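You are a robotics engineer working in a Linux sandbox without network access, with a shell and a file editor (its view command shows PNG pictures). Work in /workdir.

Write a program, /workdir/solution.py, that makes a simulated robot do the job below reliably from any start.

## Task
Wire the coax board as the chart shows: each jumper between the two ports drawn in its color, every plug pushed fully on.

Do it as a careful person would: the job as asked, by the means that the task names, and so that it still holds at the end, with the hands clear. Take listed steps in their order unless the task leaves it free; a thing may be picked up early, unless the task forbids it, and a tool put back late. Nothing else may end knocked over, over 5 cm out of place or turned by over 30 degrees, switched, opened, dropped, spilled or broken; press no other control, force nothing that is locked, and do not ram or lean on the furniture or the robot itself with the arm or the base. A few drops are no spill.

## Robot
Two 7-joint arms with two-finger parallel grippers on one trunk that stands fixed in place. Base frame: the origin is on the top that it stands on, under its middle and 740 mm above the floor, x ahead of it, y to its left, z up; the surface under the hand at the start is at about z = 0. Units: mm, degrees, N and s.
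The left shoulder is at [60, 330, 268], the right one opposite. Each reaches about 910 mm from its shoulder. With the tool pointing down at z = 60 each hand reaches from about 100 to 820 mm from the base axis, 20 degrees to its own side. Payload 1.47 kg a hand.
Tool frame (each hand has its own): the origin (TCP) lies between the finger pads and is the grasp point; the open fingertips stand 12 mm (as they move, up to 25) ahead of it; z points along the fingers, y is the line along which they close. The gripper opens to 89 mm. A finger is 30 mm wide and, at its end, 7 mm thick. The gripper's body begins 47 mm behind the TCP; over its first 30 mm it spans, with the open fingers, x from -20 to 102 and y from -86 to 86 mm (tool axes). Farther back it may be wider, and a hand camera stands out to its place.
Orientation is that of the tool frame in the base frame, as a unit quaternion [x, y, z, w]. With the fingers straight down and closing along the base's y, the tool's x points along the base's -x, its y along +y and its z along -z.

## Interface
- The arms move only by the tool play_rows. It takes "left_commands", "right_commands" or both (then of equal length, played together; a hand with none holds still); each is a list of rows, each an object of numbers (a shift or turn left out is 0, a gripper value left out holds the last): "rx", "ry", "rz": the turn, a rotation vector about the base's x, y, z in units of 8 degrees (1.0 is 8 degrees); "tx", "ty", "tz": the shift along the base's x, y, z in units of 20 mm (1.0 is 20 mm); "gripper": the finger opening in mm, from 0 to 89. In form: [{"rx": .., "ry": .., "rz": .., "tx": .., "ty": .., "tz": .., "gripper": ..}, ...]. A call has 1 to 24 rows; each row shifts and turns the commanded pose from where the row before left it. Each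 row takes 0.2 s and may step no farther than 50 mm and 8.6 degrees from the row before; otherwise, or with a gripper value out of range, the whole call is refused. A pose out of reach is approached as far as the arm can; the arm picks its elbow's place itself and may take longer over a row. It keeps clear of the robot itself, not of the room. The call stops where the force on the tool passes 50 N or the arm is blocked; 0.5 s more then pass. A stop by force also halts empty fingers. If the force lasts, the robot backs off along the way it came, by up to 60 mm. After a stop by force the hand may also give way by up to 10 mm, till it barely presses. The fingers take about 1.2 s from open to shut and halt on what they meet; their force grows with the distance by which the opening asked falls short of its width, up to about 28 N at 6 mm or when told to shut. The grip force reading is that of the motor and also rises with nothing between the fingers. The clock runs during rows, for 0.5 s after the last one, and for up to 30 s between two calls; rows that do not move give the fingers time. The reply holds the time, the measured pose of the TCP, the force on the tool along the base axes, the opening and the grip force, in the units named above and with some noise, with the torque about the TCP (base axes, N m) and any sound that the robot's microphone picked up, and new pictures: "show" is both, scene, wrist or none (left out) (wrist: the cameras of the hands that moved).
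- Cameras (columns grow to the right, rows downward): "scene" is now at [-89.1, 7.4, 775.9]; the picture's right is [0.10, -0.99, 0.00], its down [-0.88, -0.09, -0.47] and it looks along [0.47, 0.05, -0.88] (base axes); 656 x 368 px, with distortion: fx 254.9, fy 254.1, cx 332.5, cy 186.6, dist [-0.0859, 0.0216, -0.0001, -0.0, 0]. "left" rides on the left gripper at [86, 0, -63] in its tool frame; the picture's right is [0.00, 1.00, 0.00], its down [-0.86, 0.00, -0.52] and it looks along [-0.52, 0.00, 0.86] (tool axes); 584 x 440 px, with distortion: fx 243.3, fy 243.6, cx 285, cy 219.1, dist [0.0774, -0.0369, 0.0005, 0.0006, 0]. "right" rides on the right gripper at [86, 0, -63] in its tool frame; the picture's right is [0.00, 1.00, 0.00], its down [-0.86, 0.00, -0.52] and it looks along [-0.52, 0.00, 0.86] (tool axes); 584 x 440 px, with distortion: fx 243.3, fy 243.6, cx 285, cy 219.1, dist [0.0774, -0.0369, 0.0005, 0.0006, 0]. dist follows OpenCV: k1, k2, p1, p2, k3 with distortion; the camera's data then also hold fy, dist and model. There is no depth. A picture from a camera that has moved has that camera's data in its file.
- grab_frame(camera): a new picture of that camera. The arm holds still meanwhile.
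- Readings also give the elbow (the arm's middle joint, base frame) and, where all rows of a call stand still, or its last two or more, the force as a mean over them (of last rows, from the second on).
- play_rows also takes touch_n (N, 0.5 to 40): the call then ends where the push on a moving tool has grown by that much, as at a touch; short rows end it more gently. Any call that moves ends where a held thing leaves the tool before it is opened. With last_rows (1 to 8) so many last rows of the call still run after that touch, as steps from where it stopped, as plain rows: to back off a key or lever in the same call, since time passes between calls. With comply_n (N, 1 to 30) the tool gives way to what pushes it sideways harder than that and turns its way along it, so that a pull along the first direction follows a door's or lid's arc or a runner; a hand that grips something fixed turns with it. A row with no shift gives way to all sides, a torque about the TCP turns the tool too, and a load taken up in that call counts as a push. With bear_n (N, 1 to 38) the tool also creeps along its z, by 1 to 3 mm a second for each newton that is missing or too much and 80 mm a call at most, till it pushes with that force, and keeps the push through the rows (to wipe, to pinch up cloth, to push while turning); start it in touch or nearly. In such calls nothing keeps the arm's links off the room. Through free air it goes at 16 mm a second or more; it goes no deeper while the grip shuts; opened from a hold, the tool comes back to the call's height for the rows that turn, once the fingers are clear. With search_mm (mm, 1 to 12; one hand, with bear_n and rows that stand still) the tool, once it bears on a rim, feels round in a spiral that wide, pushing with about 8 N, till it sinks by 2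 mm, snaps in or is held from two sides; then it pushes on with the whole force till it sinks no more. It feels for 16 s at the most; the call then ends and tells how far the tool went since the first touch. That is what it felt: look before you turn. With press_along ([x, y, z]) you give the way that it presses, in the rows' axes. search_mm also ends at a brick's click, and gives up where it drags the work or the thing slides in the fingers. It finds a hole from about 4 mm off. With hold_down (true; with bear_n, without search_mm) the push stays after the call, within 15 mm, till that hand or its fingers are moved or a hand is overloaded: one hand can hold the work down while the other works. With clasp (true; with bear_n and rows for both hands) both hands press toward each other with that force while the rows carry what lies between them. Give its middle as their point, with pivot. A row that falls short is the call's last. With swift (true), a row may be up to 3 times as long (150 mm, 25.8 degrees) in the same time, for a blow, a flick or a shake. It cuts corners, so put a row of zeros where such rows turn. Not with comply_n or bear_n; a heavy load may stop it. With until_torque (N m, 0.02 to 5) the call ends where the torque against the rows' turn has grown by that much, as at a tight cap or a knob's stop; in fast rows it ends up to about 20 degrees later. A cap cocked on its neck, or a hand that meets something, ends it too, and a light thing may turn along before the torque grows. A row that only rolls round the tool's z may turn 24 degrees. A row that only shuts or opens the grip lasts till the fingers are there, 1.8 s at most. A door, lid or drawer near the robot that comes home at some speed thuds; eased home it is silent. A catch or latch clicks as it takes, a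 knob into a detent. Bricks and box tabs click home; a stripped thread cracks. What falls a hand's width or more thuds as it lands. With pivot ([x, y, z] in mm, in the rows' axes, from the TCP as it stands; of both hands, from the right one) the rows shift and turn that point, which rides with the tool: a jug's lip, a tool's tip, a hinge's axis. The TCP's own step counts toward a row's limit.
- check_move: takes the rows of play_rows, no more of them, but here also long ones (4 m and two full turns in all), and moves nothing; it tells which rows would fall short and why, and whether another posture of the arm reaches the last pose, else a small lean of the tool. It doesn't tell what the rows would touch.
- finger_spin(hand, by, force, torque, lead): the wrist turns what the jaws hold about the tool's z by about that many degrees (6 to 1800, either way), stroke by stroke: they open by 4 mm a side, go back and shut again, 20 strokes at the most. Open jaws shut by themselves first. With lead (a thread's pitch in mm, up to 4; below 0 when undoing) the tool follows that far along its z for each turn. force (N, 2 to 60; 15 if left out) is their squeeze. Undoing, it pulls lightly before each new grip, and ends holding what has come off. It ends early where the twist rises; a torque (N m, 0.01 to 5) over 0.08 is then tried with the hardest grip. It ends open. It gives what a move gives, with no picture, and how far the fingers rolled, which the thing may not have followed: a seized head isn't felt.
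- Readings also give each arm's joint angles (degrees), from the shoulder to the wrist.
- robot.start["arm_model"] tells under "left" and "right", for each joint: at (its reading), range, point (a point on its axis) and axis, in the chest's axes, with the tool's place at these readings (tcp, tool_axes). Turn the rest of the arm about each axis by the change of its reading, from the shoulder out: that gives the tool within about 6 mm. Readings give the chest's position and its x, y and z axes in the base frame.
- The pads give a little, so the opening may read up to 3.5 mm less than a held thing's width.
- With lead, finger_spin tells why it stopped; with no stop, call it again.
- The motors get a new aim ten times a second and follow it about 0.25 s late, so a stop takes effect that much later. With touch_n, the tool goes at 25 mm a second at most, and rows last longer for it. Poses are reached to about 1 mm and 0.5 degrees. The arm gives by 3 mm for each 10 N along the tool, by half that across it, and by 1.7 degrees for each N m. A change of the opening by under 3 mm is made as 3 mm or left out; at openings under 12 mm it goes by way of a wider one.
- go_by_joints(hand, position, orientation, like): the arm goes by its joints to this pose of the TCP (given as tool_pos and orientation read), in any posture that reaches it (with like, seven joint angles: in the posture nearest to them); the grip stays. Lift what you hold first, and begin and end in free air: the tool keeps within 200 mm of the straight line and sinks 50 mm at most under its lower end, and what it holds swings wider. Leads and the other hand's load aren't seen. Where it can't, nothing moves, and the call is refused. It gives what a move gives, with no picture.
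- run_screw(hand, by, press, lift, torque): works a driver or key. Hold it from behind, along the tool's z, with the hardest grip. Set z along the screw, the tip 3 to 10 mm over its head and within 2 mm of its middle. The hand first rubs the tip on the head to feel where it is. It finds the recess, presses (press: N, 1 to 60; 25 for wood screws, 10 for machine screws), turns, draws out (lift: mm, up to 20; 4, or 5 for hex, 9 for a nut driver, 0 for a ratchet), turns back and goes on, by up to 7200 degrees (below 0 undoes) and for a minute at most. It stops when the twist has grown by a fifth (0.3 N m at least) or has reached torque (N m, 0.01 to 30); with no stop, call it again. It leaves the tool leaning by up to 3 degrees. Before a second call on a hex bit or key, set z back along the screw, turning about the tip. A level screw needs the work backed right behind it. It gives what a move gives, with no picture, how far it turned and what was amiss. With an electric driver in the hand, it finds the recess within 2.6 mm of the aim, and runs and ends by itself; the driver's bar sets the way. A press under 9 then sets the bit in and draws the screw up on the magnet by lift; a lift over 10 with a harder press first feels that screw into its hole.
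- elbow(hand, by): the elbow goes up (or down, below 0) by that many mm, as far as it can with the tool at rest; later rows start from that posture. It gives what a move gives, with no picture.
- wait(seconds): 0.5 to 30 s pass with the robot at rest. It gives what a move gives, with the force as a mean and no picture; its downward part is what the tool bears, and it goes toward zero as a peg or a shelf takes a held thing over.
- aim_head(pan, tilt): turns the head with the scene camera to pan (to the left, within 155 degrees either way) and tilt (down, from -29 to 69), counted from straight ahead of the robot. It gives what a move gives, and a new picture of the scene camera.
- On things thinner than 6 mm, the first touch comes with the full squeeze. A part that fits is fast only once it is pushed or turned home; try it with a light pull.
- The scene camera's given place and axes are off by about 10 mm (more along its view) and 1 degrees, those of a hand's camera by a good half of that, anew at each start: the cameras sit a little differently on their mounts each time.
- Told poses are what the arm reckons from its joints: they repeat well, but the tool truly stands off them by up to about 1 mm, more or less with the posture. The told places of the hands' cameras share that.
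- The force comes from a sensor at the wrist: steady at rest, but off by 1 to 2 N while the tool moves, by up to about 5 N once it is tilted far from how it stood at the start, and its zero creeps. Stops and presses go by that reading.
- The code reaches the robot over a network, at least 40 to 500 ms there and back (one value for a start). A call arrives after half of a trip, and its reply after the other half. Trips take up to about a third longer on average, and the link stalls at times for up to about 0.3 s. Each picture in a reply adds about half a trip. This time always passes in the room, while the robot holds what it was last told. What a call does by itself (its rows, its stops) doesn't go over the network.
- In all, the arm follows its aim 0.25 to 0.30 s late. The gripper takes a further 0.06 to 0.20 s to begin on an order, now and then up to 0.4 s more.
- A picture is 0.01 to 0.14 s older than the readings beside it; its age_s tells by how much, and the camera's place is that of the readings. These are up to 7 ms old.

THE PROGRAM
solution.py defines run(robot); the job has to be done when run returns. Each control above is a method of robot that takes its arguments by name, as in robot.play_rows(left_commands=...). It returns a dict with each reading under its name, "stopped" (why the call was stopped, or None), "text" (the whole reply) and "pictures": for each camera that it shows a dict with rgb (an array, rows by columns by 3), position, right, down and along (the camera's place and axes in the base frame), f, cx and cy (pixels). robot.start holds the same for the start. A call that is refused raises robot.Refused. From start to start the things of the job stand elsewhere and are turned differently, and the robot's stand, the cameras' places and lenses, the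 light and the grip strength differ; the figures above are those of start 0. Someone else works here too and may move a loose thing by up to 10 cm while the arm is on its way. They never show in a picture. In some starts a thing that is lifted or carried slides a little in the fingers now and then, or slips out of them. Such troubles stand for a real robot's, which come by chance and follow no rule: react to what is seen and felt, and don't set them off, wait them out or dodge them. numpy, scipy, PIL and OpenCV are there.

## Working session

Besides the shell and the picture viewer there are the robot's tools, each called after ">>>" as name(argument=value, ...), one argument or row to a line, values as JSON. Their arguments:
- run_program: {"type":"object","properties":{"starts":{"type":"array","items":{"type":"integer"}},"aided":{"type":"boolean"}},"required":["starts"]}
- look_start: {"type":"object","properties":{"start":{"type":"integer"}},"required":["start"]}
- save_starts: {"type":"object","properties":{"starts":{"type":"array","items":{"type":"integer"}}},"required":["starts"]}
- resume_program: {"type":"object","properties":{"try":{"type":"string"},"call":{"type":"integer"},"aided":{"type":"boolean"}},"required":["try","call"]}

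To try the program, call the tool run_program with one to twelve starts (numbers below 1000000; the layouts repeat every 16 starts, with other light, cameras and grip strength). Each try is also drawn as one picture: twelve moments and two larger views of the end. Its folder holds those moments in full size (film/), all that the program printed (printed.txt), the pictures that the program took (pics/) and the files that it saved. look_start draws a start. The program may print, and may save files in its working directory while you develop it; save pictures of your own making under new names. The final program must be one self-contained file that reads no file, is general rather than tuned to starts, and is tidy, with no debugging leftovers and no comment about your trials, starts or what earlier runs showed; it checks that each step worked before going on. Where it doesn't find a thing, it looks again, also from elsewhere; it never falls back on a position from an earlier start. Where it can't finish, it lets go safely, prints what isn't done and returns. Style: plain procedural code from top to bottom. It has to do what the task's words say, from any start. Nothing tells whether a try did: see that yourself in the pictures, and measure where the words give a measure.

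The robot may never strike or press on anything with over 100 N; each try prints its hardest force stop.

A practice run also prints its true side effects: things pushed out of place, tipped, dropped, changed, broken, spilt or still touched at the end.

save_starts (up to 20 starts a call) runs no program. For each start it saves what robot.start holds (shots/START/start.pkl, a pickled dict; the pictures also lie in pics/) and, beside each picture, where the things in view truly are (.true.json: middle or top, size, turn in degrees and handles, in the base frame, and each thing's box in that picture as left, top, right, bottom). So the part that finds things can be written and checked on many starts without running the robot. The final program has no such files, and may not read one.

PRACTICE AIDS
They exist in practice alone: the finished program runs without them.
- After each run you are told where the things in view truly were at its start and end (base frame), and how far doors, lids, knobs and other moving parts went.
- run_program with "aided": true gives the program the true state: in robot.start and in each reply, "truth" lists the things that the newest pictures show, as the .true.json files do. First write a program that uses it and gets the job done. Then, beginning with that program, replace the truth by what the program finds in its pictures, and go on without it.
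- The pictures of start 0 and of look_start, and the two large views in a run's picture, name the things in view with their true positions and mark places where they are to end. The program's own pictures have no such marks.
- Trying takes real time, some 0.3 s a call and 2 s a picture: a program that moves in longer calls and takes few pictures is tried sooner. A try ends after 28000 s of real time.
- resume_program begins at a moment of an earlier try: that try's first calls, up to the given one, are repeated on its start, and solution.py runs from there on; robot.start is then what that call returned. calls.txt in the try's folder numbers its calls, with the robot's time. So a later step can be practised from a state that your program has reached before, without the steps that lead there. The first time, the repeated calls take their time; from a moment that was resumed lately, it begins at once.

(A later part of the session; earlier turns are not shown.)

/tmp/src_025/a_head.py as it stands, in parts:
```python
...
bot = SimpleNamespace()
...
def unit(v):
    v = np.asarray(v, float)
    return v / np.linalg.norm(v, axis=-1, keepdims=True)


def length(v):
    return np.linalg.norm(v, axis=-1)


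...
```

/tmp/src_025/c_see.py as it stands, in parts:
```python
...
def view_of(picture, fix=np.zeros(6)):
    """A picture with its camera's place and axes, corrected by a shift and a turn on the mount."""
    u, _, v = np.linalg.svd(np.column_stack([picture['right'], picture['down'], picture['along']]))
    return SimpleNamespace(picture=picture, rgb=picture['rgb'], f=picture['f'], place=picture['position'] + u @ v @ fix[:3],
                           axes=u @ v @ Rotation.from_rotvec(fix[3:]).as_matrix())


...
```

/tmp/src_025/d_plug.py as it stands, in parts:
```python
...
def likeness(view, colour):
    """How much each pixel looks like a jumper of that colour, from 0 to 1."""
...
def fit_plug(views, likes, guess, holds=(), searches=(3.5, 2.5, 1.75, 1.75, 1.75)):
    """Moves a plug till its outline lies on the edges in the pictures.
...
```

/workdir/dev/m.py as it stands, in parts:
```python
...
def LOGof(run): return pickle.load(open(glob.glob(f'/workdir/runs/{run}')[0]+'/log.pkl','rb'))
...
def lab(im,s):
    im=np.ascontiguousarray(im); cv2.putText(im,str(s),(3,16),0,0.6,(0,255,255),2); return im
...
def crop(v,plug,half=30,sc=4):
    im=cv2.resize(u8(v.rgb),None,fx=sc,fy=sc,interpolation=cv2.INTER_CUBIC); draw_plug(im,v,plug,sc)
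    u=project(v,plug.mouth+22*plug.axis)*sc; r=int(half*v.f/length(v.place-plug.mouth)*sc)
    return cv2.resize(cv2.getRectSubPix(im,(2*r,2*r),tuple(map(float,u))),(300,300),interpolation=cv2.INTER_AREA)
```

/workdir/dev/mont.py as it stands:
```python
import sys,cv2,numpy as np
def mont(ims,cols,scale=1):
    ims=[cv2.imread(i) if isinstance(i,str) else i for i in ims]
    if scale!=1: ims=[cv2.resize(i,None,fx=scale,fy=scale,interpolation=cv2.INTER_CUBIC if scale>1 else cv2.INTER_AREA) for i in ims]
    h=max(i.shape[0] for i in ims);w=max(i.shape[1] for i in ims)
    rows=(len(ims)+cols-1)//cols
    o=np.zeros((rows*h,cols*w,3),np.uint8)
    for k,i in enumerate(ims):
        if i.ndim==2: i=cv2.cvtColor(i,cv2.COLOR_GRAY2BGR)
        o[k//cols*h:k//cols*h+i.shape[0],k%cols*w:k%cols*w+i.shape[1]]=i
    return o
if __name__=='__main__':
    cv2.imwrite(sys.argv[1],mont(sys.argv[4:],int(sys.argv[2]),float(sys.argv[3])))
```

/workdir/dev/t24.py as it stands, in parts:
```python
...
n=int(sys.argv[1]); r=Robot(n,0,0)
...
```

>>> run_program(
  starts=[124,140,156,172,188,204,220,236,252,268,284,300],
  aided=true,
)

```text
start 124: the program ran to its end; ended at 273 s after 100 calls; force stops 0; side effects: cx white lead is still touched; picture: runs/028_start124/film.png
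truly, at the start (base frame, mm): orange coax jumper middle [75.0, -138.0, 3.0]; orange coax plug middle [107.0, -37.0, 7.0], turned 46.0 degrees; orange coax plug middle [149.0, -61.0, 7.0], turned -1.0 degrees; white coax jumper middle [244.0, 592.0, 3.0]; white coax plug middle [261.0, 487.0, 7.0], turned 32.0 degrees; white coax plug middle [306.0, 505.0, 7.0], turned -163.0 degrees; red coax jumper middle [65.0, 586.0, 3.0]; red coax plug middle [67.0, 480.0, 7.0], turned 34.0 degrees; red coax plug middle [114.0, 491.0, 7.0], turned -172.0 degrees; blue coax jumper middle [415.0, -126.0, 3.0]; blue coax plug middle [368.0, -30.0, 7.0], turned 56.0 degrees; blue coax plug middle [414.0, -18.0, 7.0], turned 24.0 degrees; green coax jumper middle [409.0, 588.0, 3.0]; green coax plug middle [373.0, 488.0, 7.0], turned 2.0 degrees; green coax plug middle [420.0, 482.0, 7.0], turned 168.0 degrees; wiring chart middle [562.0, 281.0, 133.0], turned -94.0 degrees
truly, at the end (base frame, mm): orange coax jumper middle [75.0, -138.0, 3.0]; orange coax plug middle [107.0, -37.0, 7.0], turned 46.0 degrees; orange coax plug middle [149.0, -61.0, 7.0], turned -1.0 degrees; white coax jumper middle [147.0, 261.0, 115.0]; white coax plug middle [202.0, 226.0, 59.0], turned -70.0 degrees; white coax plug middle [202.0, 313.0, 59.0], turned 149.0 degrees; red coax jumper middle [65.0, 586.0, 3.0]; red coax plug middle [114.0, 491.0, 7.0], turned -172.0 degrees; blue coax jumper middle [415.0, -126.0, 3.0]; blue coax plug middle [368.0, -30.0, 7.0], turned 56.0 degrees; blue coax plug middle [414.0, -18.0, 7.0], turned 24.0 degrees; green coax jumper middle [409.0, 588.0, 3.0]; green coax plug middle [373.0, 488.0, 7.0], turned 2.0 degrees; green coax plug middle [420.0, 482.0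, 7.0], turned 168.0 degrees
{'right': -60, 'left': 20}
EXC  line 489, in reach
    index, corners = plan({hand: ways}, width, free=(0, 1, 2), either_way=True)
                     ~~~~^^^^^^^^^^^^^^^^^^^^^^^^^^^^^^^^^^^^^^^^^^^^^^^^^^^^^^
  File "solution.py", line 391, in plan
    raise Trouble(reason)
<run_path>.Trouble: there is no clear way for the arm

start 140: the program ran to its end; ended at 308 s after 105 calls; force stops 0; side effects: cx white lead is still touched; picture: runs/028_start140/film.png
truly, at the start (base frame, mm): orange coax jumper middle [75.0, -138.0, 3.0]; orange coax plug middle [107.0, -37.0, 7.0], turned 46.0 degrees; orange coax plug middle [149.0, -61.0, 7.0], turned -1.0 degrees; white coax jumper middle [244.0, 592.0, 3.0]; white coax plug middle [261.0, 487.0, 7.0], turned 32.0 degrees; white coax plug middle [306.0, 505.0, 7.0], turned -163.0 degrees; red coax jumper middle [65.0, 586.0, 3.0]; red coax plug middle [67.0, 480.0, 7.0], turned 34.0 degrees; red coax plug middle [114.0, 491.0, 7.0], turned -172.0 degrees; blue coax jumper middle [415.0, -126.0, 3.0]; blue coax plug middle [368.0, -30.0, 7.0], turned 56.0 degrees; blue coax plug middle [414.0, -19.0, 7.0], turned 24.0 degrees; green coax jumper middle [409.0, 588.0, 3.0]; green coax plug middle [373.0, 488.0, 7.0], turned 2.0 degrees; green coax plug middle [420.0, 482.0, 7.0], turned 168.0 degrees; wiring chart middle [562.0, 281.0, 133.0], turned -94.0 degrees
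truly, at the end (base frame, mm): orange coax jumper middle [75.0, -138.0, 3.0]; orange coax plug middle [107.0, -37.0, 7.0], turned 46.0 degrees; orange coax plug middle [149.0, -61.0, 7.0], turned -1.0 degrees; white coax jumper middle [150.0, 264.0, 104.0]; white coax plug middle [202.0, 226.0, 59.0], turned -71.0 degrees; white coax plug middle [202.0, 313.0, 59.0], turned 174.0 degrees; red coax jumper middle [65.0, 586.0, 3.0]; red coax plug middle [67.0, 480.0, 7.0], turned 34.0 degrees; red coax plug middle [114.0, 491.0, 7.0], turned -172.0 degrees; blue coax jumper middle [415.0, -126.0, 3.0]; blue coax plug middle [368.0, -30.0, 7.0], turned 56.0 degrees; blue coax plug middle [414.0, -19.0, 7.0], turned 24.0 degrees; green coax jumper middle [409.0, 588.0, 3.0]; wiring chart middle [562.0, 281.0, 133.0], turned -94.0 degrees
{'right': -60, 'left': -10}
[([150.0, 264.0, 104.0], None)]

start 156: the program ran to its end; ended at 314 s after 109 calls; force stops 0; side effects: cx white lead is still touched; picture: runs/028_start156/film.png
truly, at the start (base frame, mm): orange coax jumper middle [75.0, -138.0, 3.0]; orange coax plug middle [107.0, -37.0, 7.0], turned 46.0 degrees; orange coax plug middle [149.0, -61.0, 7.0], turned -1.0 degrees; white coax jumper middle [244.0, 592.0, 3.0]; white coax plug middle [261.0, 487.0, 7.0], turned 32.0 degrees; white coax plug middle [306.0, 505.0, 7.0], turned -163.0 degrees; red coax jumper middle [65.0, 586.0, 3.0]; red coax plug middle [67.0, 480.0, 7.0], turned 34.0 degrees; red coax plug middle [114.0, 491.0, 7.0], turned -172.0 degrees; blue coax jumper middle [415.0, -126.0, 3.0]; blue coax plug middle [368.0, -30.0, 7.0], turned 56.0 degrees; blue coax plug middle [414.0, -19.0, 7.0], turned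 24.0 degrees; green coax jumper middle [409.0, 588.0, 3.0]; green coax plug middle [420.0, 482.0, 7.0], turned 168.0 degrees; wiring chart middle [562.0, 281.0, 133.0], turned -94.0 degrees
truly, at the end (base frame, mm): orange coax jumper middle [75.0, -138.0, 3.0]; orange coax plug middle [107.0, -37.0, 7.0], turned 46.0 degrees; orange coax plug middle [149.0, -61.0, 7.0], turned -1.0 degrees; white coax jumper middle [148.0, 262.0, 114.0]; white coax plug middle [202.0, 226.0, 59.0], turned -114.0 degrees; white coax plug middle [202.0, 313.0, 59.0], turned 137.0 degrees; red coax jumper middle [65.0, 586.0, 3.0]; red coax plug middle [67.0, 480.0, 7.0], turned 34.0 degrees; red coax plug middle [114.0, 491.0, 7.0], turned -172.0 degrees; blue coax jumper middle [415.0, -126.0, 3.0]; blue coax plug middle [368.0, -30.0, 7.0], turned 56.0 degrees; blue coax plug middle [414.0, -19.0, 7.0], turned 24.0 degrees; green coax jumper middle [409.0, 588.0, 3.0]; wiring chart middle [562.0, 281.0, 133.0], turned -94.0 degrees
{'right': -20, 'left': 60}
[([148.0, 262.0, 114.0], None)]

start 172: the program ran to its end; ended at 282 s after 102 calls; force stops 0; side effects: none; picture: runs/028_start172/film.png
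truly, at the start (base frame, mm): orange coax jumper middle [75.0, -138.0, 3.0]; orange coax plug middle [107.0, -37.0, 7.0], turned 46.0 degrees; orange coax plug middle [149.0, -61.0, 7.0], turned -1.0 degrees; white coax jumper middle [244.0, 592.0, 3.0]; white coax plug middle [261.0, 487.0, 7.0], turned 32.0 degrees; white coax plug middle [306.0, 505.0, 7.0], turned -163.0 degrees; red coax jumper middle [65.0, 586.0, 3.0]; red coax plug middle [67.0, 480.0, 7.0], turned 34.0 degrees; red coax plug middle [114.0, 491.0, 7.0], turned -172.0 degrees; blue coax jumper middle [415.0, -126.0, 3.0]; blue coax plug middle [368.0, -30.0, 7.0], turned 56.0 degrees; blue coax plug middle [414.0, -19.0, 7.0], turned 24.0 degrees; green coax jumper middle [409.0, 588.0, 3.0]; green coax plug middle [373.0, 488.0, 7.0], turned 2.0 degrees; green coax plug middle [420.0, 482.0, 7.0], turned 168.0 degrees; wiring chart middle [562.0, 281.0, 133.0], turned -94.0 degrees
truly, at the end (base frame, mm): orange coax jumper middle [75.0, -138.0, 3.0]; orange coax plug middle [107.0, -37.0, 7.0], turned 46.0 degrees; orange coax plug middle [149.0, -61.0, 7.0], turned -1.0 degrees; white coax jumper middle [165.0, 272.0, 68.0]; white coax plug middle [202.0, 226.0, 59.0], turned -117.0 degrees; white coax plug middle [202.0, 313.0, 59.0], turned -167.0 degrees; red coax jumper middle [65.0, 586.0, 3.0]; red coax plug middle [114.0, 491.0, 7.0], turned -172.0 degrees; blue coax jumper middle [415.0, -126.0, 3.0]; blue coax plug middle [368.0, -30.0, 7.0], turned 56.0 degrees; blue coax plug middle [414.0, -19.0, 7.0], turned 24.0 degrees; green coax jumper middle [409.0, 588.0, 3.0]; green coax plug middle [373.0, 488.0, 7.0], turned 2.0 degrees; green coax plug middle [420.0, 482.0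, 7.0], turned 168.0 degrees
{'right': -20, 'left': 20}
EXC  line 489, in reach
    index, corners = plan({hand: ways}, width, free=(0, 1, 2), either_way=True)
                     ~~~~^^^^^^^^^^^^^^^^^^^^^^^^^^^^^^^^^^^^^^^^^^^^^^^^^^^^^^
  File "solution.py", line 391, in plan
    raise Trouble(reason)
<run_path>.Trouble: there is no clear way for the arm

start 188: the program ran to its end; ended at 287 s after 107 calls; force stops 0; side effects: none; picture: runs/028_start188/film.png
truly, at the start (base frame, mm): orange coax jumper middle [75.0, -138.0, 3.0]; orange coax plug middle [107.0, -37.0, 7.0], turned 46.0 degrees; orange coax plug middle [149.0, -61.0, 7.0], turned -1.0 degrees; white coax jumper middle [244.0, 592.0, 3.0]; white coax plug middle [261.0, 487.0, 7.0], turned 32.0 degrees; white coax plug middle [306.0, 505.0, 7.0], turned -163.0 degrees; red coax jumper middle [65.0, 586.0, 3.0]; red coax plug middle [67.0, 480.0, 7.0], turned 34.0 degrees; red coax plug middle [114.0, 491.0, 7.0], turned -172.0 degrees; blue coax jumper middle [415.0, -126.0, 3.0]; blue coax plug middle [368.0, -30.0, 7.0], turned 56.0 degrees; blue coax plug middle [414.0, -19.0, 7.0], turned 24.0 degrees; green coax jumper middle [409.0, 588.0, 3.0]; green coax plug middle [373.0, 488.0, 7.0], turned 2.0 degrees; green coax plug middle [420.0, 482.0, 7.0], turned 168.0 degrees; wiring chart middle [562.0, 281.0, 133.0], turned -94.0 degrees
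truly, at the end (base frame, mm): orange coax jumper middle [75.0, -138.0, 3.0]; orange coax plug middle [107.0, -37.0, 7.0], turned 46.0 degrees; orange coax plug middle [149.0, -61.0, 7.0], turned -1.0 degrees; white coax jumper middle [168.0, 271.0, 66.0]; white coax plug middle [202.0, 226.0, 59.0], turned -116.0 degrees; white coax plug middle [202.0, 312.0, 59.0], turned -149.0 degrees; red coax jumper middle [65.0, 586.0, 3.0]; red coax plug middle [67.0, 480.0, 7.0], turned 34.0 degrees; red coax plug middle [114.0, 491.0, 7.0], turned -172.0 degrees; blue coax jumper middle [415.0, -126.0, 3.0]; blue coax plug middle [368.0, -30.0, 7.0], turned 56.0 degrees; blue coax plug middle [414.0, -19.0, 7.0], turned 24.0 degrees; green coax jumper middle [409.0, 588.0, 3.0]; wiring chart middle [562.0, 281.0, 133.0], turned -94.0 degrees
{'right': -20, 'left': -10}
[([168.0, 271.0, 66.0], None)]

start 204: the program ran to its end; ended at 305 s after 107 calls; force stops 0; side effects: none; picture: runs/028_start204/film.png
truly, at the start (base frame, mm): orange coax jumper middle [75.0, -138.0, 3.0]; orange coax plug middle [107.0, -37.0, 7.0], turned 46.0 degrees; orange coax plug middle [149.0, -61.0, 7.0], turned -1.0 degrees; white coax jumper middle [244.0, 592.0, 3.0]; white coax plug middle [261.0, 487.0, 7.0], turned 32.0 degrees; white coax plug middle [306.0, 505.0, 7.0], turned -163.0 degrees; red coax jumper middle [65.0, 586.0, 3.0]; red coax plug middle [67.0, 480.0, 7.0], turned 34.0 degrees; red coax plug middle [114.0, 491.0, 7.0], turned -172.0 degrees; blue coax jumper middle [415.0, -126.0, 3.0]; blue coax plug middle [368.0, -30.0, 7.0], turned 56.0 degrees; blue coax plug middle [414.0, -19.0, 7.0], turned 24.0 degrees; green coax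 jumper middle [409.0, 588.0, 3.0]; green coax plug middle [373.0, 488.0, 7.0], turned 2.0 degrees; green coax plug middle [420.0, 482.0, 7.0], turned 168.0 degrees; wiring chart middle [562.0, 281.0, 133.0], turned -94.0 degrees
truly, at the end (base frame, mm): orange coax jumper middle [75.0, -138.0, 3.0]; orange coax plug middle [107.0, -37.0, 7.0], turned 46.0 degrees; orange coax plug middle [149.0, -61.0, 7.0], turned -1.0 degrees; white coax jumper middle [179.0, 265.0, 67.0]; white coax plug middle [202.0, 226.0, 59.0], turned -142.0 degrees; white coax plug middle [202.0, 313.0, 59.0], turned -152.0 degrees; red coax jumper middle [65.0, 586.0, 3.0]; red coax plug middle [67.0, 480.0, 7.0], turned 34.0 degrees; red coax plug middle [114.0, 491.0, 7.0], turned -172.0 degrees; blue coax jumper middle [415.0, -126.0, 3.0]; blue coax plug middle [368.0, -30.0, 7.0], turned 56.0 degrees; blue coax plug middle [414.0, -19.0, 7.0], turned 24.0 degrees; green coax jumper middle [409.0, 588.0, 3.0]; wiring chart middle [562.0, 281.0, 133.0], turned -94.0 degrees
{'right': 10, 'left': 20}
[([179.0, 265.0, 67.0], None)]

start 220: the program ran to its end; ended at 288 s after 108 calls; force stops 0; side effects: cx white lead is still touched; picture: runs/028_start220/film.png
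truly, at the start (base frame, mm): orange coax jumper middle [75.0, -138.0, 3.0]; orange coax plug middle [107.0, -37.0, 7.0], turned 46.0 degrees; orange coax plug middle [149.0, -61.0, 7.0], turned -1.0 degrees; white coax jumper middle [244.0, 592.0, 3.0]; white coax plug middle [261.0, 487.0, 7.0], turned 32.0 degrees; white coax plug middle [306.0, 505.0, 7.0], turned -163.0 degrees; red coax jumper middle [65.0, 586.0, 3.0]; red coax plug middle [67.0, 480.0, 7.0], turned 34.0 degrees; red coax plug middle [114.0, 491.0, 7.0], turned -172.0 degrees; blue coax jumper middle [415.0, -126.0, 3.0]; blue coax plug middle [368.0, -30.0, 7.0], turned 56.0 degrees; blue coax plug middle [414.0, -18.0, 7.0], turned 24.0 degrees; green coax jumper middle [409.0, 588.0, 3.0]; green coax plug middle [373.0, 488.0, 7.0], turned 2.0 degrees; green coax plug middle [420.0, 482.0, 7.0], turned 168.0 degrees; wiring chart middle [562.0, 281.0, 133.0], turned -94.0 degrees
truly, at the end (base frame, mm): orange coax jumper middle [75.0, -138.0, 3.0]; orange coax plug middle [107.0, -37.0, 7.0], turned 46.0 degrees; orange coax plug middle [149.0, -61.0, 7.0], turned -1.0 degrees; white coax jumper middle [151.0, 268.0, 135.0]; white coax plug middle [202.0, 226.0, 59.0], turned -48.0 degrees; white coax plug middle [202.0, 313.0, 59.0], turned 79.0 degrees; red coax jumper middle [65.0, 586.0, 3.0]; red coax plug middle [114.0, 491.0, 7.0], turned -172.0 degrees; blue coax jumper middle [415.0, -126.0, 3.0]; blue coax plug middle [368.0, -30.0, 7.0], turned 56.0 degrees; blue coax plug middle [414.0, -18.0, 7.0], turned 24.0 degrees; green coax jumper middle [409.0, 588.0, 3.0]; green coax plug middle [373.0, 488.0, 7.0], turned 2.0 degrees; green coax plug middle [420.0, 482.0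, 7.0], turned 168.0 degrees
{'right': -110, 'left': 60}
EXC  line 489, in reach
    index, corners = plan({hand: ways}, width, free=(0, 1, 2), either_way=True)
                     ~~~~^^^^^^^^^^^^^^^^^^^^^^^^^^^^^^^^^^^^^^^^^^^^^^^^^^^^^^
  File "solution.py", line 391, in plan
    raise Trouble(reason)
<run_path>.Trouble: there is no clear way for the arm

start 236: the program ran to its end; ended at 348 s after 127 calls; force stops 0; side effects: cx white lead is still touched; picture: runs/028_start236/film.png
truly, at the start (base frame, mm): orange coax jumper middle [75.0, -138.0, 3.0]; orange coax plug middle [107.0, -37.0, 7.0], turned 46.0 degrees; orange coax plug middle [149.0, -61.0, 7.0], turned -1.0 degrees; white coax jumper middle [244.0, 592.0, 3.0]; white coax plug middle [261.0, 487.0, 7.0], turned 32.0 degrees; white coax plug middle [306.0, 505.0, 7.0], turned -163.0 degrees; red coax jumper middle [65.0, 586.0, 3.0]; red coax plug middle [67.0, 480.0, 7.0], turned 34.0 degrees; red coax plug middle [114.0, 491.0, 7.0], turned -172.0 degrees; blue coax jumper middle [415.0, -126.0, 3.0]; blue coax plug middle [368.0, -30.0, 7.0], turned 56.0 degrees; blue coax plug middle [414.0, -19.0, 7.0], turned 24.0 degrees; green coax jumper middle [409.0, 588.0, 3.0]; green coax plug middle [373.0, 488.0, 7.0], turned 2.0 degrees; green coax plug middle [420.0, 482.0, 7.0], turned 168.0 degrees; wiring chart middle [562.0, 281.0, 133.0], turned -94.0 degrees
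truly, at the end (base frame, mm): orange coax jumper middle [75.0, -138.0, 3.0]; orange coax plug middle [107.0, -37.0, 7.0], turned 46.0 degrees; orange coax plug middle [149.0, -61.0, 7.0], turned -1.0 degrees; white coax jumper middle [149.0, 267.0, 133.0]; white coax plug middle [202.0, 226.0, 59.0], turned -53.0 degrees; white coax plug middle [202.0, 313.0, 59.0], turned 59.0 degrees; red coax jumper middle [65.0, 586.0, 3.0]; red coax plug middle [114.0, 491.0, 7.0], turned -172.0 degrees; blue coax jumper middle [415.0, -126.0, 3.0]; blue coax plug middle [368.0, -30.0, 7.0], turned 56.0 degrees; blue coax plug middle [414.0, -19.0, 7.0], turned 24.0 degrees; green coax jumper middle [409.0, 588.0, 3.0]; green coax plug middle [420.0, 482.0, 7.0], turned 168.0 degrees
{'right': -110, 'left': 110}
white: there is no clear way for the arm
EXC  line 489, in reach
    index, corners = plan({hand: ways}, width, free=(0, 1, 2), either_way=True)
                     ~~~~^^^^^^^^^^^^^^^^^^^^^^^^^^^^^^^^^^^^^^^^^^^^^^^^^^^^^^
  File "solution.py", line 391, in plan
    raise Trouble(reason)
<run_path>.Trouble: there is no clear way for the arm

start 252: the program ran to its end; ended at 290 s after 102 calls; force stops 0; side effects: cx white lead is still touched; picture: runs/028_start252/film.png
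truly, at the start (base frame, mm): orange coax jumper middle [75.0, -138.0, 3.0]; orange coax plug middle [107.0, -37.0, 7.0], turned 46.0 degrees; orange coax plug middle [149.0, -61.0, 7.0], turned -1.0 degrees; white coax jumper middle [244.0, 592.0, 3.0]; white coax plug middle [261.0, 487.0, 7.0], turned 32.0 degrees; white coax plug middle [306.0, 505.0, 7.0], turned -163.0 degrees; red coax jumper middle [65.0, 586.0, 3.0]; red coax plug middle [67.0, 480.0, 7.0], turned 34.0 degrees; red coax plug middle [114.0, 491.0, 7.0], turned -172.0 degrees; blue coax jumper middle [415.0, -126.0, 3.0]; blue coax plug middle [368.0, -30.0, 7.0], turned 56.0 degrees; blue coax plug middle [414.0, -18.0, 7.0], turned 24.0 degrees; green coax jumper middle [409.0, 588.0, 3.0]; green coax plug middle [373.0, 488.0, 7.0], turned 2.0 degrees; green coax plug middle [420.0, 482.0, 7.0], turned 168.0 degrees; wiring chart middle [562.0, 281.0, 133.0], turned -94.0 degrees
truly, at the end (base frame, mm): orange coax jumper middle [75.0, -138.0, 3.0]; orange coax plug middle [107.0, -37.0, 7.0], turned 46.0 degrees; orange coax plug middle [149.0, -61.0, 7.0], turned -1.0 degrees; white coax jumper middle [153.0, 265.0, 134.0]; white coax plug middle [202.0, 226.0, 59.0], turned -60.0 degrees; white coax plug middle [202.0, 313.0, 59.0], turned 134.0 degrees; red coax jumper middle [65.0, 586.0, 3.0]; red coax plug middle [114.0, 491.0, 7.0], turned -172.0 degrees; blue coax jumper middle [415.0, -126.0, 3.0]; blue coax plug middle [368.0, -30.0, 7.0], turned 56.0 degrees; blue coax plug middle [414.0, -18.0, 7.0], turned 24.0 degrees; green coax jumper middle [409.0, 588.0, 3.0]; green coax plug middle [373.0, 488.0, 7.0], turned 2.0 degrees; green coax plug middle [420.0, 482.0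, 7.0], turned 168.0 degrees
{'right': -110, 'left': 20}
EXC  line 489, in reach
    index, corners = plan({hand: ways}, width, free=(0, 1, 2), either_way=True)
                     ~~~~^^^^^^^^^^^^^^^^^^^^^^^^^^^^^^^^^^^^^^^^^^^^^^^^^^^^^^
  File "solution.py", line 391, in plan
    raise Trouble(reason)
<run_path>.Trouble: there is no clear way for the arm

start 268: the program ran to its end; ended at 307 s after 105 calls; force stops 0; side effects: cx white lead is still touched; picture: runs/028_start268/film.png
truly, at the start (base frame, mm): orange coax jumper middle [75.0, -138.0, 3.0]; orange coax plug middle [107.0, -37.0, 7.0], turned 46.0 degrees; orange coax plug middle [149.0, -61.0, 7.0], turned -1.0 degrees; white coax jumper middle [244.0, 592.0, 3.0]; white coax plug middle [261.0, 487.0, 7.0], turned 32.0 degrees; red coax jumper middle [65.0, 586.0, 3.0]; red coax plug middle [67.0, 480.0, 7.0], turned 34.0 degrees; red coax plug middle [114.0, 491.0, 7.0], turned -172.0 degrees; blue coax jumper middle [415.0, -126.0, 3.0]; blue coax plug middle [368.0, -30.0, 7.0], turned 56.0 degrees; blue coax plug middle [414.0, -18.0, 7.0], turned 24.0 degrees; green coax jumper middle [409.0, 588.0, 3.0]; wiring chart middle [562.0, 281.0, 133.0], turned -94.0 degrees
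truly, at the end (base frame, mm): orange coax jumper middle [75.0, -138.0, 3.0]; orange coax plug middle [107.0, -37.0, 7.0], turned 46.0 degrees; orange coax plug middle [149.0, -61.0, 7.0], turned -1.0 degrees; white coax jumper middle [150.0, 266.0, 132.0]; white coax plug middle [202.0, 226.0, 59.0], turned -69.0 degrees; white coax plug middle [202.0, 313.0, 59.0], turned 85.0 degrees; red coax jumper middle [65.0, 586.0, 3.0]; red coax plug middle [67.0, 480.0, 7.0], turned 34.0 degrees; red coax plug middle [114.0, 491.0, 7.0], turned -172.0 degrees; blue coax jumper middle [415.0, -126.0, 3.0]; blue coax plug middle [368.0, -30.0, 7.0], turned 56.0 degrees; blue coax plug middle [414.0, -18.0, 7.0], turned 24.0 degrees; green coax jumper middle [409.0, 588.0, 3.0]; wiring chart middle [562.0, 281.0, 133.0], turned -94.0 degrees
{'right': -60, 'left': 110}
[([150.0, 266.0, 132.0], None)]

start 284: the program ran to its end; ended at 286 s after 106 calls; force stops 0; side effects: cx white lead is still touched; picture: runs/028_start284/film.png
truly, at the start (base frame, mm): orange coax jumper middle [75.0, -138.0, 3.0]; orange coax plug middle [107.0, -37.0, 7.0], turned 46.0 degrees; orange coax plug middle [149.0, -61.0, 7.0], turned -1.0 degrees; white coax jumper middle [244.0, 592.0, 3.0]; white coax plug middle [261.0, 487.0, 7.0], turned 32.0 degrees; white coax plug middle [306.0, 505.0, 7.0], turned -163.0 degrees; red coax jumper middle [65.0, 586.0, 3.0]; red coax plug middle [67.0, 480.0, 7.0], turned 34.0 degrees; red coax plug middle [114.0, 491.0, 7.0], turned -172.0 degrees; blue coax jumper middle [415.0, -126.0, 3.0]; blue coax plug middle [368.0, -30.0, 7.0], turned 56.0 degrees; blue coax plug middle [414.0, -18.0, 7.0], turned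 24.0 degrees; green coax jumper middle [409.0, 588.0, 3.0]; green coax plug middle [373.0, 488.0, 7.0], turned 2.0 degrees; green coax plug middle [420.0, 482.0, 7.0], turned 168.0 degrees; wiring chart middle [562.0, 281.0, 133.0], turned -94.0 degrees
truly, at the end (base frame, mm): orange coax jumper middle [75.0, -138.0, 3.0]; orange coax plug middle [107.0, -37.0, 7.0], turned 46.0 degrees; orange coax plug middle [149.0, -61.0, 7.0], turned -1.0 degrees; white coax jumper middle [147.0, 261.0, 123.0]; white coax plug middle [202.0, 226.0, 59.0], turned -73.0 degrees; white coax plug middle [202.0, 313.0, 59.0], turned 113.0 degrees; red coax jumper middle [65.0, 586.0, 3.0]; red coax plug middle [67.0, 480.0, 7.0], turned 34.0 degrees; red coax plug middle [114.0, 491.0, 7.0], turned -172.0 degrees; blue coax jumper middle [415.0, -126.0, 3.0]; blue coax plug middle [368.0, -30.0, 7.0], turned 56.0 degrees; blue coax plug middle [414.0, -18.0, 7.0], turned 24.0 degrees; green coax jumper middle [409.0, 588.0, 3.0]; wiring chart middle [562.0, 281.0, 133.0], turned -94.0 degrees
{'right': -60, 'left': 60}
[([147.0, 261.0, 123.0], None)]

start 300: the program ran to its end; ended at 327 s after 115 calls; force stops 0; side effects: cx white lead is still touched; picture: runs/028_start300/film.png
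truly, at the start (base frame, mm): orange coax jumper middle [75.0, -138.0, 3.0]; orange coax plug middle [107.0, -37.0, 7.0], turned 46.0 degrees; orange coax plug middle [149.0, -61.0, 7.0], turned -1.0 degrees; white coax jumper middle [244.0, 592.0, 3.0]; white coax plug middle [261.0, 487.0, 7.0], turned 32.0 degrees; white coax plug middle [306.0, 505.0, 7.0], turned -163.0 degrees; red coax jumper middle [65.0, 586.0, 3.0]; red coax plug middle [67.0, 480.0, 7.0], turned 34.0 degrees; red coax plug middle [114.0, 491.0, 7.0], turned -172.0 degrees; blue coax jumper middle [415.0, -126.0, 3.0]; blue coax plug middle [368.0, -30.0, 7.0], turned 56.0 degrees; blue coax plug middle [414.0, -18.0, 7.0], turned 24.0 degrees; green coax jumper middle [409.0, 588.0, 3.0]; green coax plug middle [420.0, 482.0, 7.0], turned 168.0 degrees; wiring chart middle [562.0, 281.0, 133.0], turned -94.0 degrees
truly, at the end (base frame, mm): orange coax jumper middle [75.0, -138.0, 3.0]; orange coax plug middle [107.0, -37.0, 7.0], turned 46.0 degrees; orange coax plug middle [149.0, -61.0, 7.0], turned -1.0 degrees; white coax jumper middle [150.0, 266.0, 134.0]; white coax plug middle [202.0, 226.0, 59.0], turned -45.0 degrees; white coax plug middle [202.0, 313.0, 59.0], turned 70.0 degrees; red coax jumper middle [65.0, 586.0, 3.0]; red coax plug middle [114.0, 491.0, 7.0], turned -172.0 degrees; blue coax jumper middle [415.0, -126.0, 3.0]; blue coax plug middle [368.0, -30.0, 7.0], turned 56.0 degrees; blue coax plug middle [414.0, -18.0, 7.0], turned 24.0 degrees; green coax jumper middle [409.0, 588.0, 3.0]; green coax plug middle [373.0, 488.0, 7.0], turned 2.0 degrees; green coax plug middle [420.0, 482.0, 7.0], turned 168.0 degrees
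{'right': -140, 'left': 80}
EXC  line 489, in reach
    index, corners = plan({hand: ways}, width, free=(0, 1, 2), either_way=True)
                     ~~~~^^^^^^^^^^^^^^^^^^^^^^^^^^^^^^^^^^^^^^^^^^^^^^^^^^^^^^
  File "solution.py", line 391, in plan
    raise Trouble(reason)
<run_path>.Trouble: there is no clear way for the arm
```

```bash
cd /workdir/dev; cat > t32.py <<'E'
from m import *
ims=[]
for run in sorted(glob.glob('/workdir/runs/'+sys.argv[1])):
    run=run.split('/')[-1]; L=LOGof(run)
    for p in L['pics']:
        if p['tag']!='hang4': continue
        vars(bot).update(p['state']); hand=p['cam']; v=view_of(p,bot.fix[hand]); v.white=bot.white[hand]; pl=p['plug']; like=likeness(v,'white')
        sight=unit(pl.middle-v.place); res=[]
        for d in (0,-10):
            g=SimpleNamespace(mouth=pl.mouth+d*sight+[0,0,-abs(d)*.1],axis=pl.axis)
            t=fit_plug([v],[like],g); dd=t.middle-g.mouth-19*g.axis
            res.append(f"along {dd@sight:5.1f} across {length(dd-dd@sight*sight):4.1f} tilt {np.degrees(length(t.axis-pl.axis)):4.1f} fit {t.fit:.2f}")
            if d==0: ims.append(lab(crop(v,pl,32),f"{run[-3:]} {hand[0]}"))
        push=[n.split(']')[1].split('[')[1] for n in L['notes'] if f' push {hand} 5' in n and int(n[1:].split()[0])>p['call']][:1]
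        print(run[-3:],hand[0],' | '.join(res),push)
cv2.imwrite('a.png',mont(ims,9,.62))
E
python3 t32.py '028_*'
```

```text
124 r along  53.9 across  5.0 tilt  1.8 fit 0.57 | along  -4.8 across  1.9 tilt  6.8 fit 0.39 ['202.24 225.96  41.43']
124 l along   5.1 across 23.8 tilt 24.6 fit 0.43 | along  11.9 across  9.4 tilt 22.4 fit 0.57 ['201.85 312.94  44.82']
140 r along  11.5 across  3.1 tilt 75.3 fit 0.29 | along   7.3 across  8.7 tilt  2.5 fit 0.41 ['202.26 226.07  43.93']
140 l along  -3.6 across  6.0 tilt 13.8 fit 0.47 | along   7.3 across  1.6 tilt 14.1 fit 0.51 ['203.32 313.78  44.41']
156 r along  -4.2 across 11.2 tilt 39.9 fit 0.51 | along   2.4 across  1.0 tilt  7.5 fit 0.67 ['202.85 225.23  40.15']
156 l along  -6.3 across  0.6 tilt 16.7 fit 0.61 | along   6.3 across  1.1 tilt  6.1 fit 0.57 ['202.29 313.    42.96']
172 r along  -1.3 across  0.8 tilt 11.5 fit 0.69 | along   8.4 across  1.7 tilt 12.8 fit 0.67 ['201.26 226.4   43.44']
172 l along   6.9 across  0.6 tilt 25.3 fit 0.51 | along   8.5 across  1.9 tilt 11.1 fit 0.65 ['201.2  312.03  43.75']
188 r along  -8.6 across  0.5 tilt 10.5 fit 0.55 | along  -0.8 across  0.7 tilt 10.3 fit 0.71 ['202.17 225.98  44.16']
188 l along   2.3 across  1.2 tilt  6.7 fit 0.69 | along  13.4 across  2.4 tilt 12.9 fit 0.65 ['203.77 314.2   44.42']
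204 r along  -7.2 across  0.6 tilt  7.5 fit 0.53 | along   4.6 across  1.9 tilt  9.7 fit 0.43 ['201.59 226.3   43.83']
204 l along  -2.8 across  0.4 tilt  1.2 fit 0.73 | along   6.7 across  1.1 tilt  1.5 fit 0.73 ['202.15 313.64  42.8 ']
220 r along  36.1 across  8.4 tilt  8.8 fit 0.37 | along  18.2 across  3.4 tilt 10.1 fit 0.47 ['203.38 224.7   45.38']
220 l along  -2.6 across  0.8 tilt  1.5 fit 0.69 | along -14.8 across  0.7 tilt 24.0 fit 0.49 ['202.23 313.72  44.92']
236 r along  28.7 across  2.3 tilt  5.1 fit 0.43 | along -10.8 across  5.6 tilt 43.3 fit 0.25 ['202.27 225.99  45.16']
236 l along -33.7 across  4.2 tilt 42.9 fit 0.47 | along -27.3 across  2.5 tilt 36.1 fit 0.51 ['202.98 314.03  43.49']
236 l along  -5.5 across  0.3 tilt  6.0 fit 0.49 | along -12.7 across  1.3 tilt 13.9 fit 0.47 ['202.98 314.03  43.49']
252 r along  62.3 across  9.0 tilt 21.6 fit 0.43 | along  12.9 across  8.5 tilt 56.7 fit 0.45 ['203.07 226.13  44.67']
252 l along   3.3 across  1.8 tilt 10.9 fit 0.49 | along  13.9 across  3.3 tilt 31.1 fit 0.53 ['201.16 311.76  44.14']
268 r along  10.0 across  2.6 tilt 48.8 fit 0.20 | along  -5.9 across  1.6 tilt 63.7 fit 0.37 ['203.35 225.37  42.45']
268 l along  19.9 across  1.8 tilt  9.8 fit 0.59 | along  30.7 across  1.7 tilt  6.4 fit 0.65 ['202.08 312.91  43.71']
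284 r along -12.6 across  2.1 tilt 12.2 fit 0.47 | along   7.9 across  6.2 tilt 10.0 fit 0.45 ['201.92 225.81  41.33']
284 l along  -6.7 across  0.6 tilt 10.3 fit 0.65 | along   4.4 across  1.0 tilt  6.4 fit 0.73 ['202.52 313.63  42.92']
300 r along -12.7 across  5.5 tilt 45.6 fit 0.22 | along -21.3 across  2.5 tilt 47.0 fit 0.22 ['202.38 225.78  44.15']
300 l along  -2.4 across  0.1 tilt  0.4 fit 0.57 | along -25.6 across  0.7 tilt 31.7 fit 0.59 ['201.08 311.59  40.81']
```

View /workdir/dev/a.png

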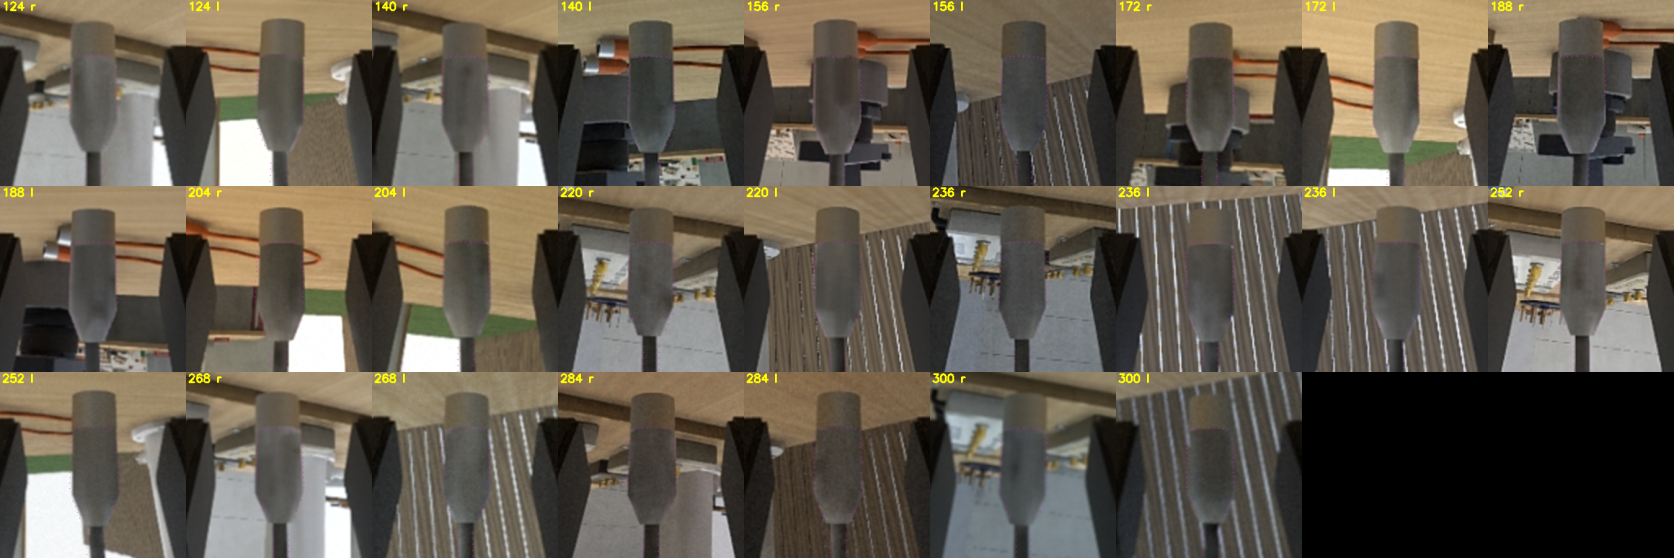

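```bash
cd /workdir; ls; wc -l src/*; cat dev/build.sh; cat src/a_head.py
```

```text
dev
pics
runs
shots
solution.py
src
start0
   97 src/a_head.py
  400 src/b_motion.py
  204 src/c_see.py
  177 src/d_plug.py
   98 src/f_survey.py
  138 src/g_pick.py
  186 src/h_hand.py
  214 src/i_push.py
   73 src/z_run.py
 1587 total
cd /workdir
if [ "$1" = final ]; then python3 dev/strip.py; else cat src/[a-z]_*.py dev/tail.py > solution.py; fi
python3 -c "import ast;ast.parse(open('solution.py').read())"
"""Wires the coax board as its chart shows.

One hand lifts a jumper by a plug, so that the other plug hangs mouth down. The second hand takes
that plug, the first lets go and takes its own end again in the same way. Both hands then carry
the plugs to their ports and push them on till they snap.

A pose is (x, y, z, yaw, tilt, side) in mm and degrees: yaw is the bearing of the hand camera from
the fingers, tilt leans the wrist toward that bearing, side leans it across.
"""
from contextlib import suppress
from itertools import combinations, permutations, product
from types import SimpleNamespace

import cv2
import numpy as np
from scipy.optimize import least_squares
from scipy.spatial.transform import Rotation

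HANDS = ('left', 'right')
OTHER = {'left': 'right', 'right': 'left'}
UP = np.array([0., 0., 1.])
CAMERA = np.array([86., 0., -63.])

# The board in its own frame (x toward the chart, y to the left): the tops of the ports, and the
# devices as x range, y range and brightness.
PORT_NAMES = ('splitter 3', 'splitter 2', 'splitter 1', 'splitter IN', 'amplifier OUT', 'amplifier TEST',
              'amplifier IN', 'PORCH', 'OFFICE', 'BED', 'KITCHEN', 'DEN', 'LINE')
PORTS = np.array([(-64, y, 50) for y in (-155, -111, -67, -23, 64.3, 109.3, 154.4)]
                 + [(64.4, y, 50) for y in (-152.7, -105.7, -58.4, -11.4, 35.6, 142)])
DEVICES = ((-101, -33, -178, 0, .6), (-103, -29, 37, 178, 0), (26, 96, -180, 59, 1), (27, 96, 100, 179, .5))
DEVICE_TOP = 37

# The chart leans back and draws the board nearly to scale. Its darker fields, as ranges across and up the sheet.
CHART_LEAN = 30
CHART_PORTS = np.c_[.5 - .965 * PORTS[:, 1], 159.5 + .82 * PORTS[:, 0]]
CHART_FIELDS = ((-176, -35, 75, 135), (1, 176, 76, 134), (-58, 175, 182, 239), (-174, -97, 182, 239),
                (-190, 190, 277, 297), (-165, 165, 12, 42))

# Colours as (log red/green, log blue/green) in white light.
TINTS = {'orange': (.6, -.56), 'red': (.9, 0), 'blue': (-.39, .54), 'green': (-.53, -.38), 'white': (0, 0)}

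# A plug's radius along its axis, from the mouth: metal sleeve, coloured boot, cone, cable.
SLEEVE = 11.5
PROFILE = ((0, 30, 38, 38.1), (7.4, 7.4, 3.5, 2.25))
SEATED_Z = 40

# Two hands that hold the plugs of one jumper keep within this distance.
TETHER = 260

# For pushing on, a plug is held with the hand tilted so far, and with its mouth at this point of the tool frame.
HOLD_TILT = 38
HOLD_MOUTH = np.array([15.7, 0, 31.5])
HOLD_AXIS = -np.array([np.sin(np.radians(HOLD_TILT)), 0, np.cos(np.radians(HOLD_TILT))])

bot = SimpleNamespace()


class Trouble(Exception):
    """A step did not work."""


def unit(v):
    v = np.asarray(v, float)
    return v / np.linalg.norm(v, axis=-1, keepdims=True)


def length(v):
    return np.linalg.norm(v, axis=-1)


def bearing(v):
    return np.degrees(np.arctan2(v[1], v[0]))


def toward(degrees):
    angle = np.radians(degrees)
    return np.stack([np.cos(angle), np.sin(angle), 0 * angle], -1)


def about_z(degrees):
    return Rotation.from_euler('z', degrees, degrees=True).as_matrix()


def wrap(degrees):
    return (degrees + 180) % 360 - 180


def on_board(points, board=None):
    """Takes points from the board's frame to the base frame."""
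    x, y, yaw = bot.board if board is None else board
    return np.asarray(points, float) @ about_z(yaw).T + [x, y, 0]


def in_board(points):
    return (np.asarray(points, float) - [*bot.board[:2], 0]) @ about_z(bot.board[2])
```

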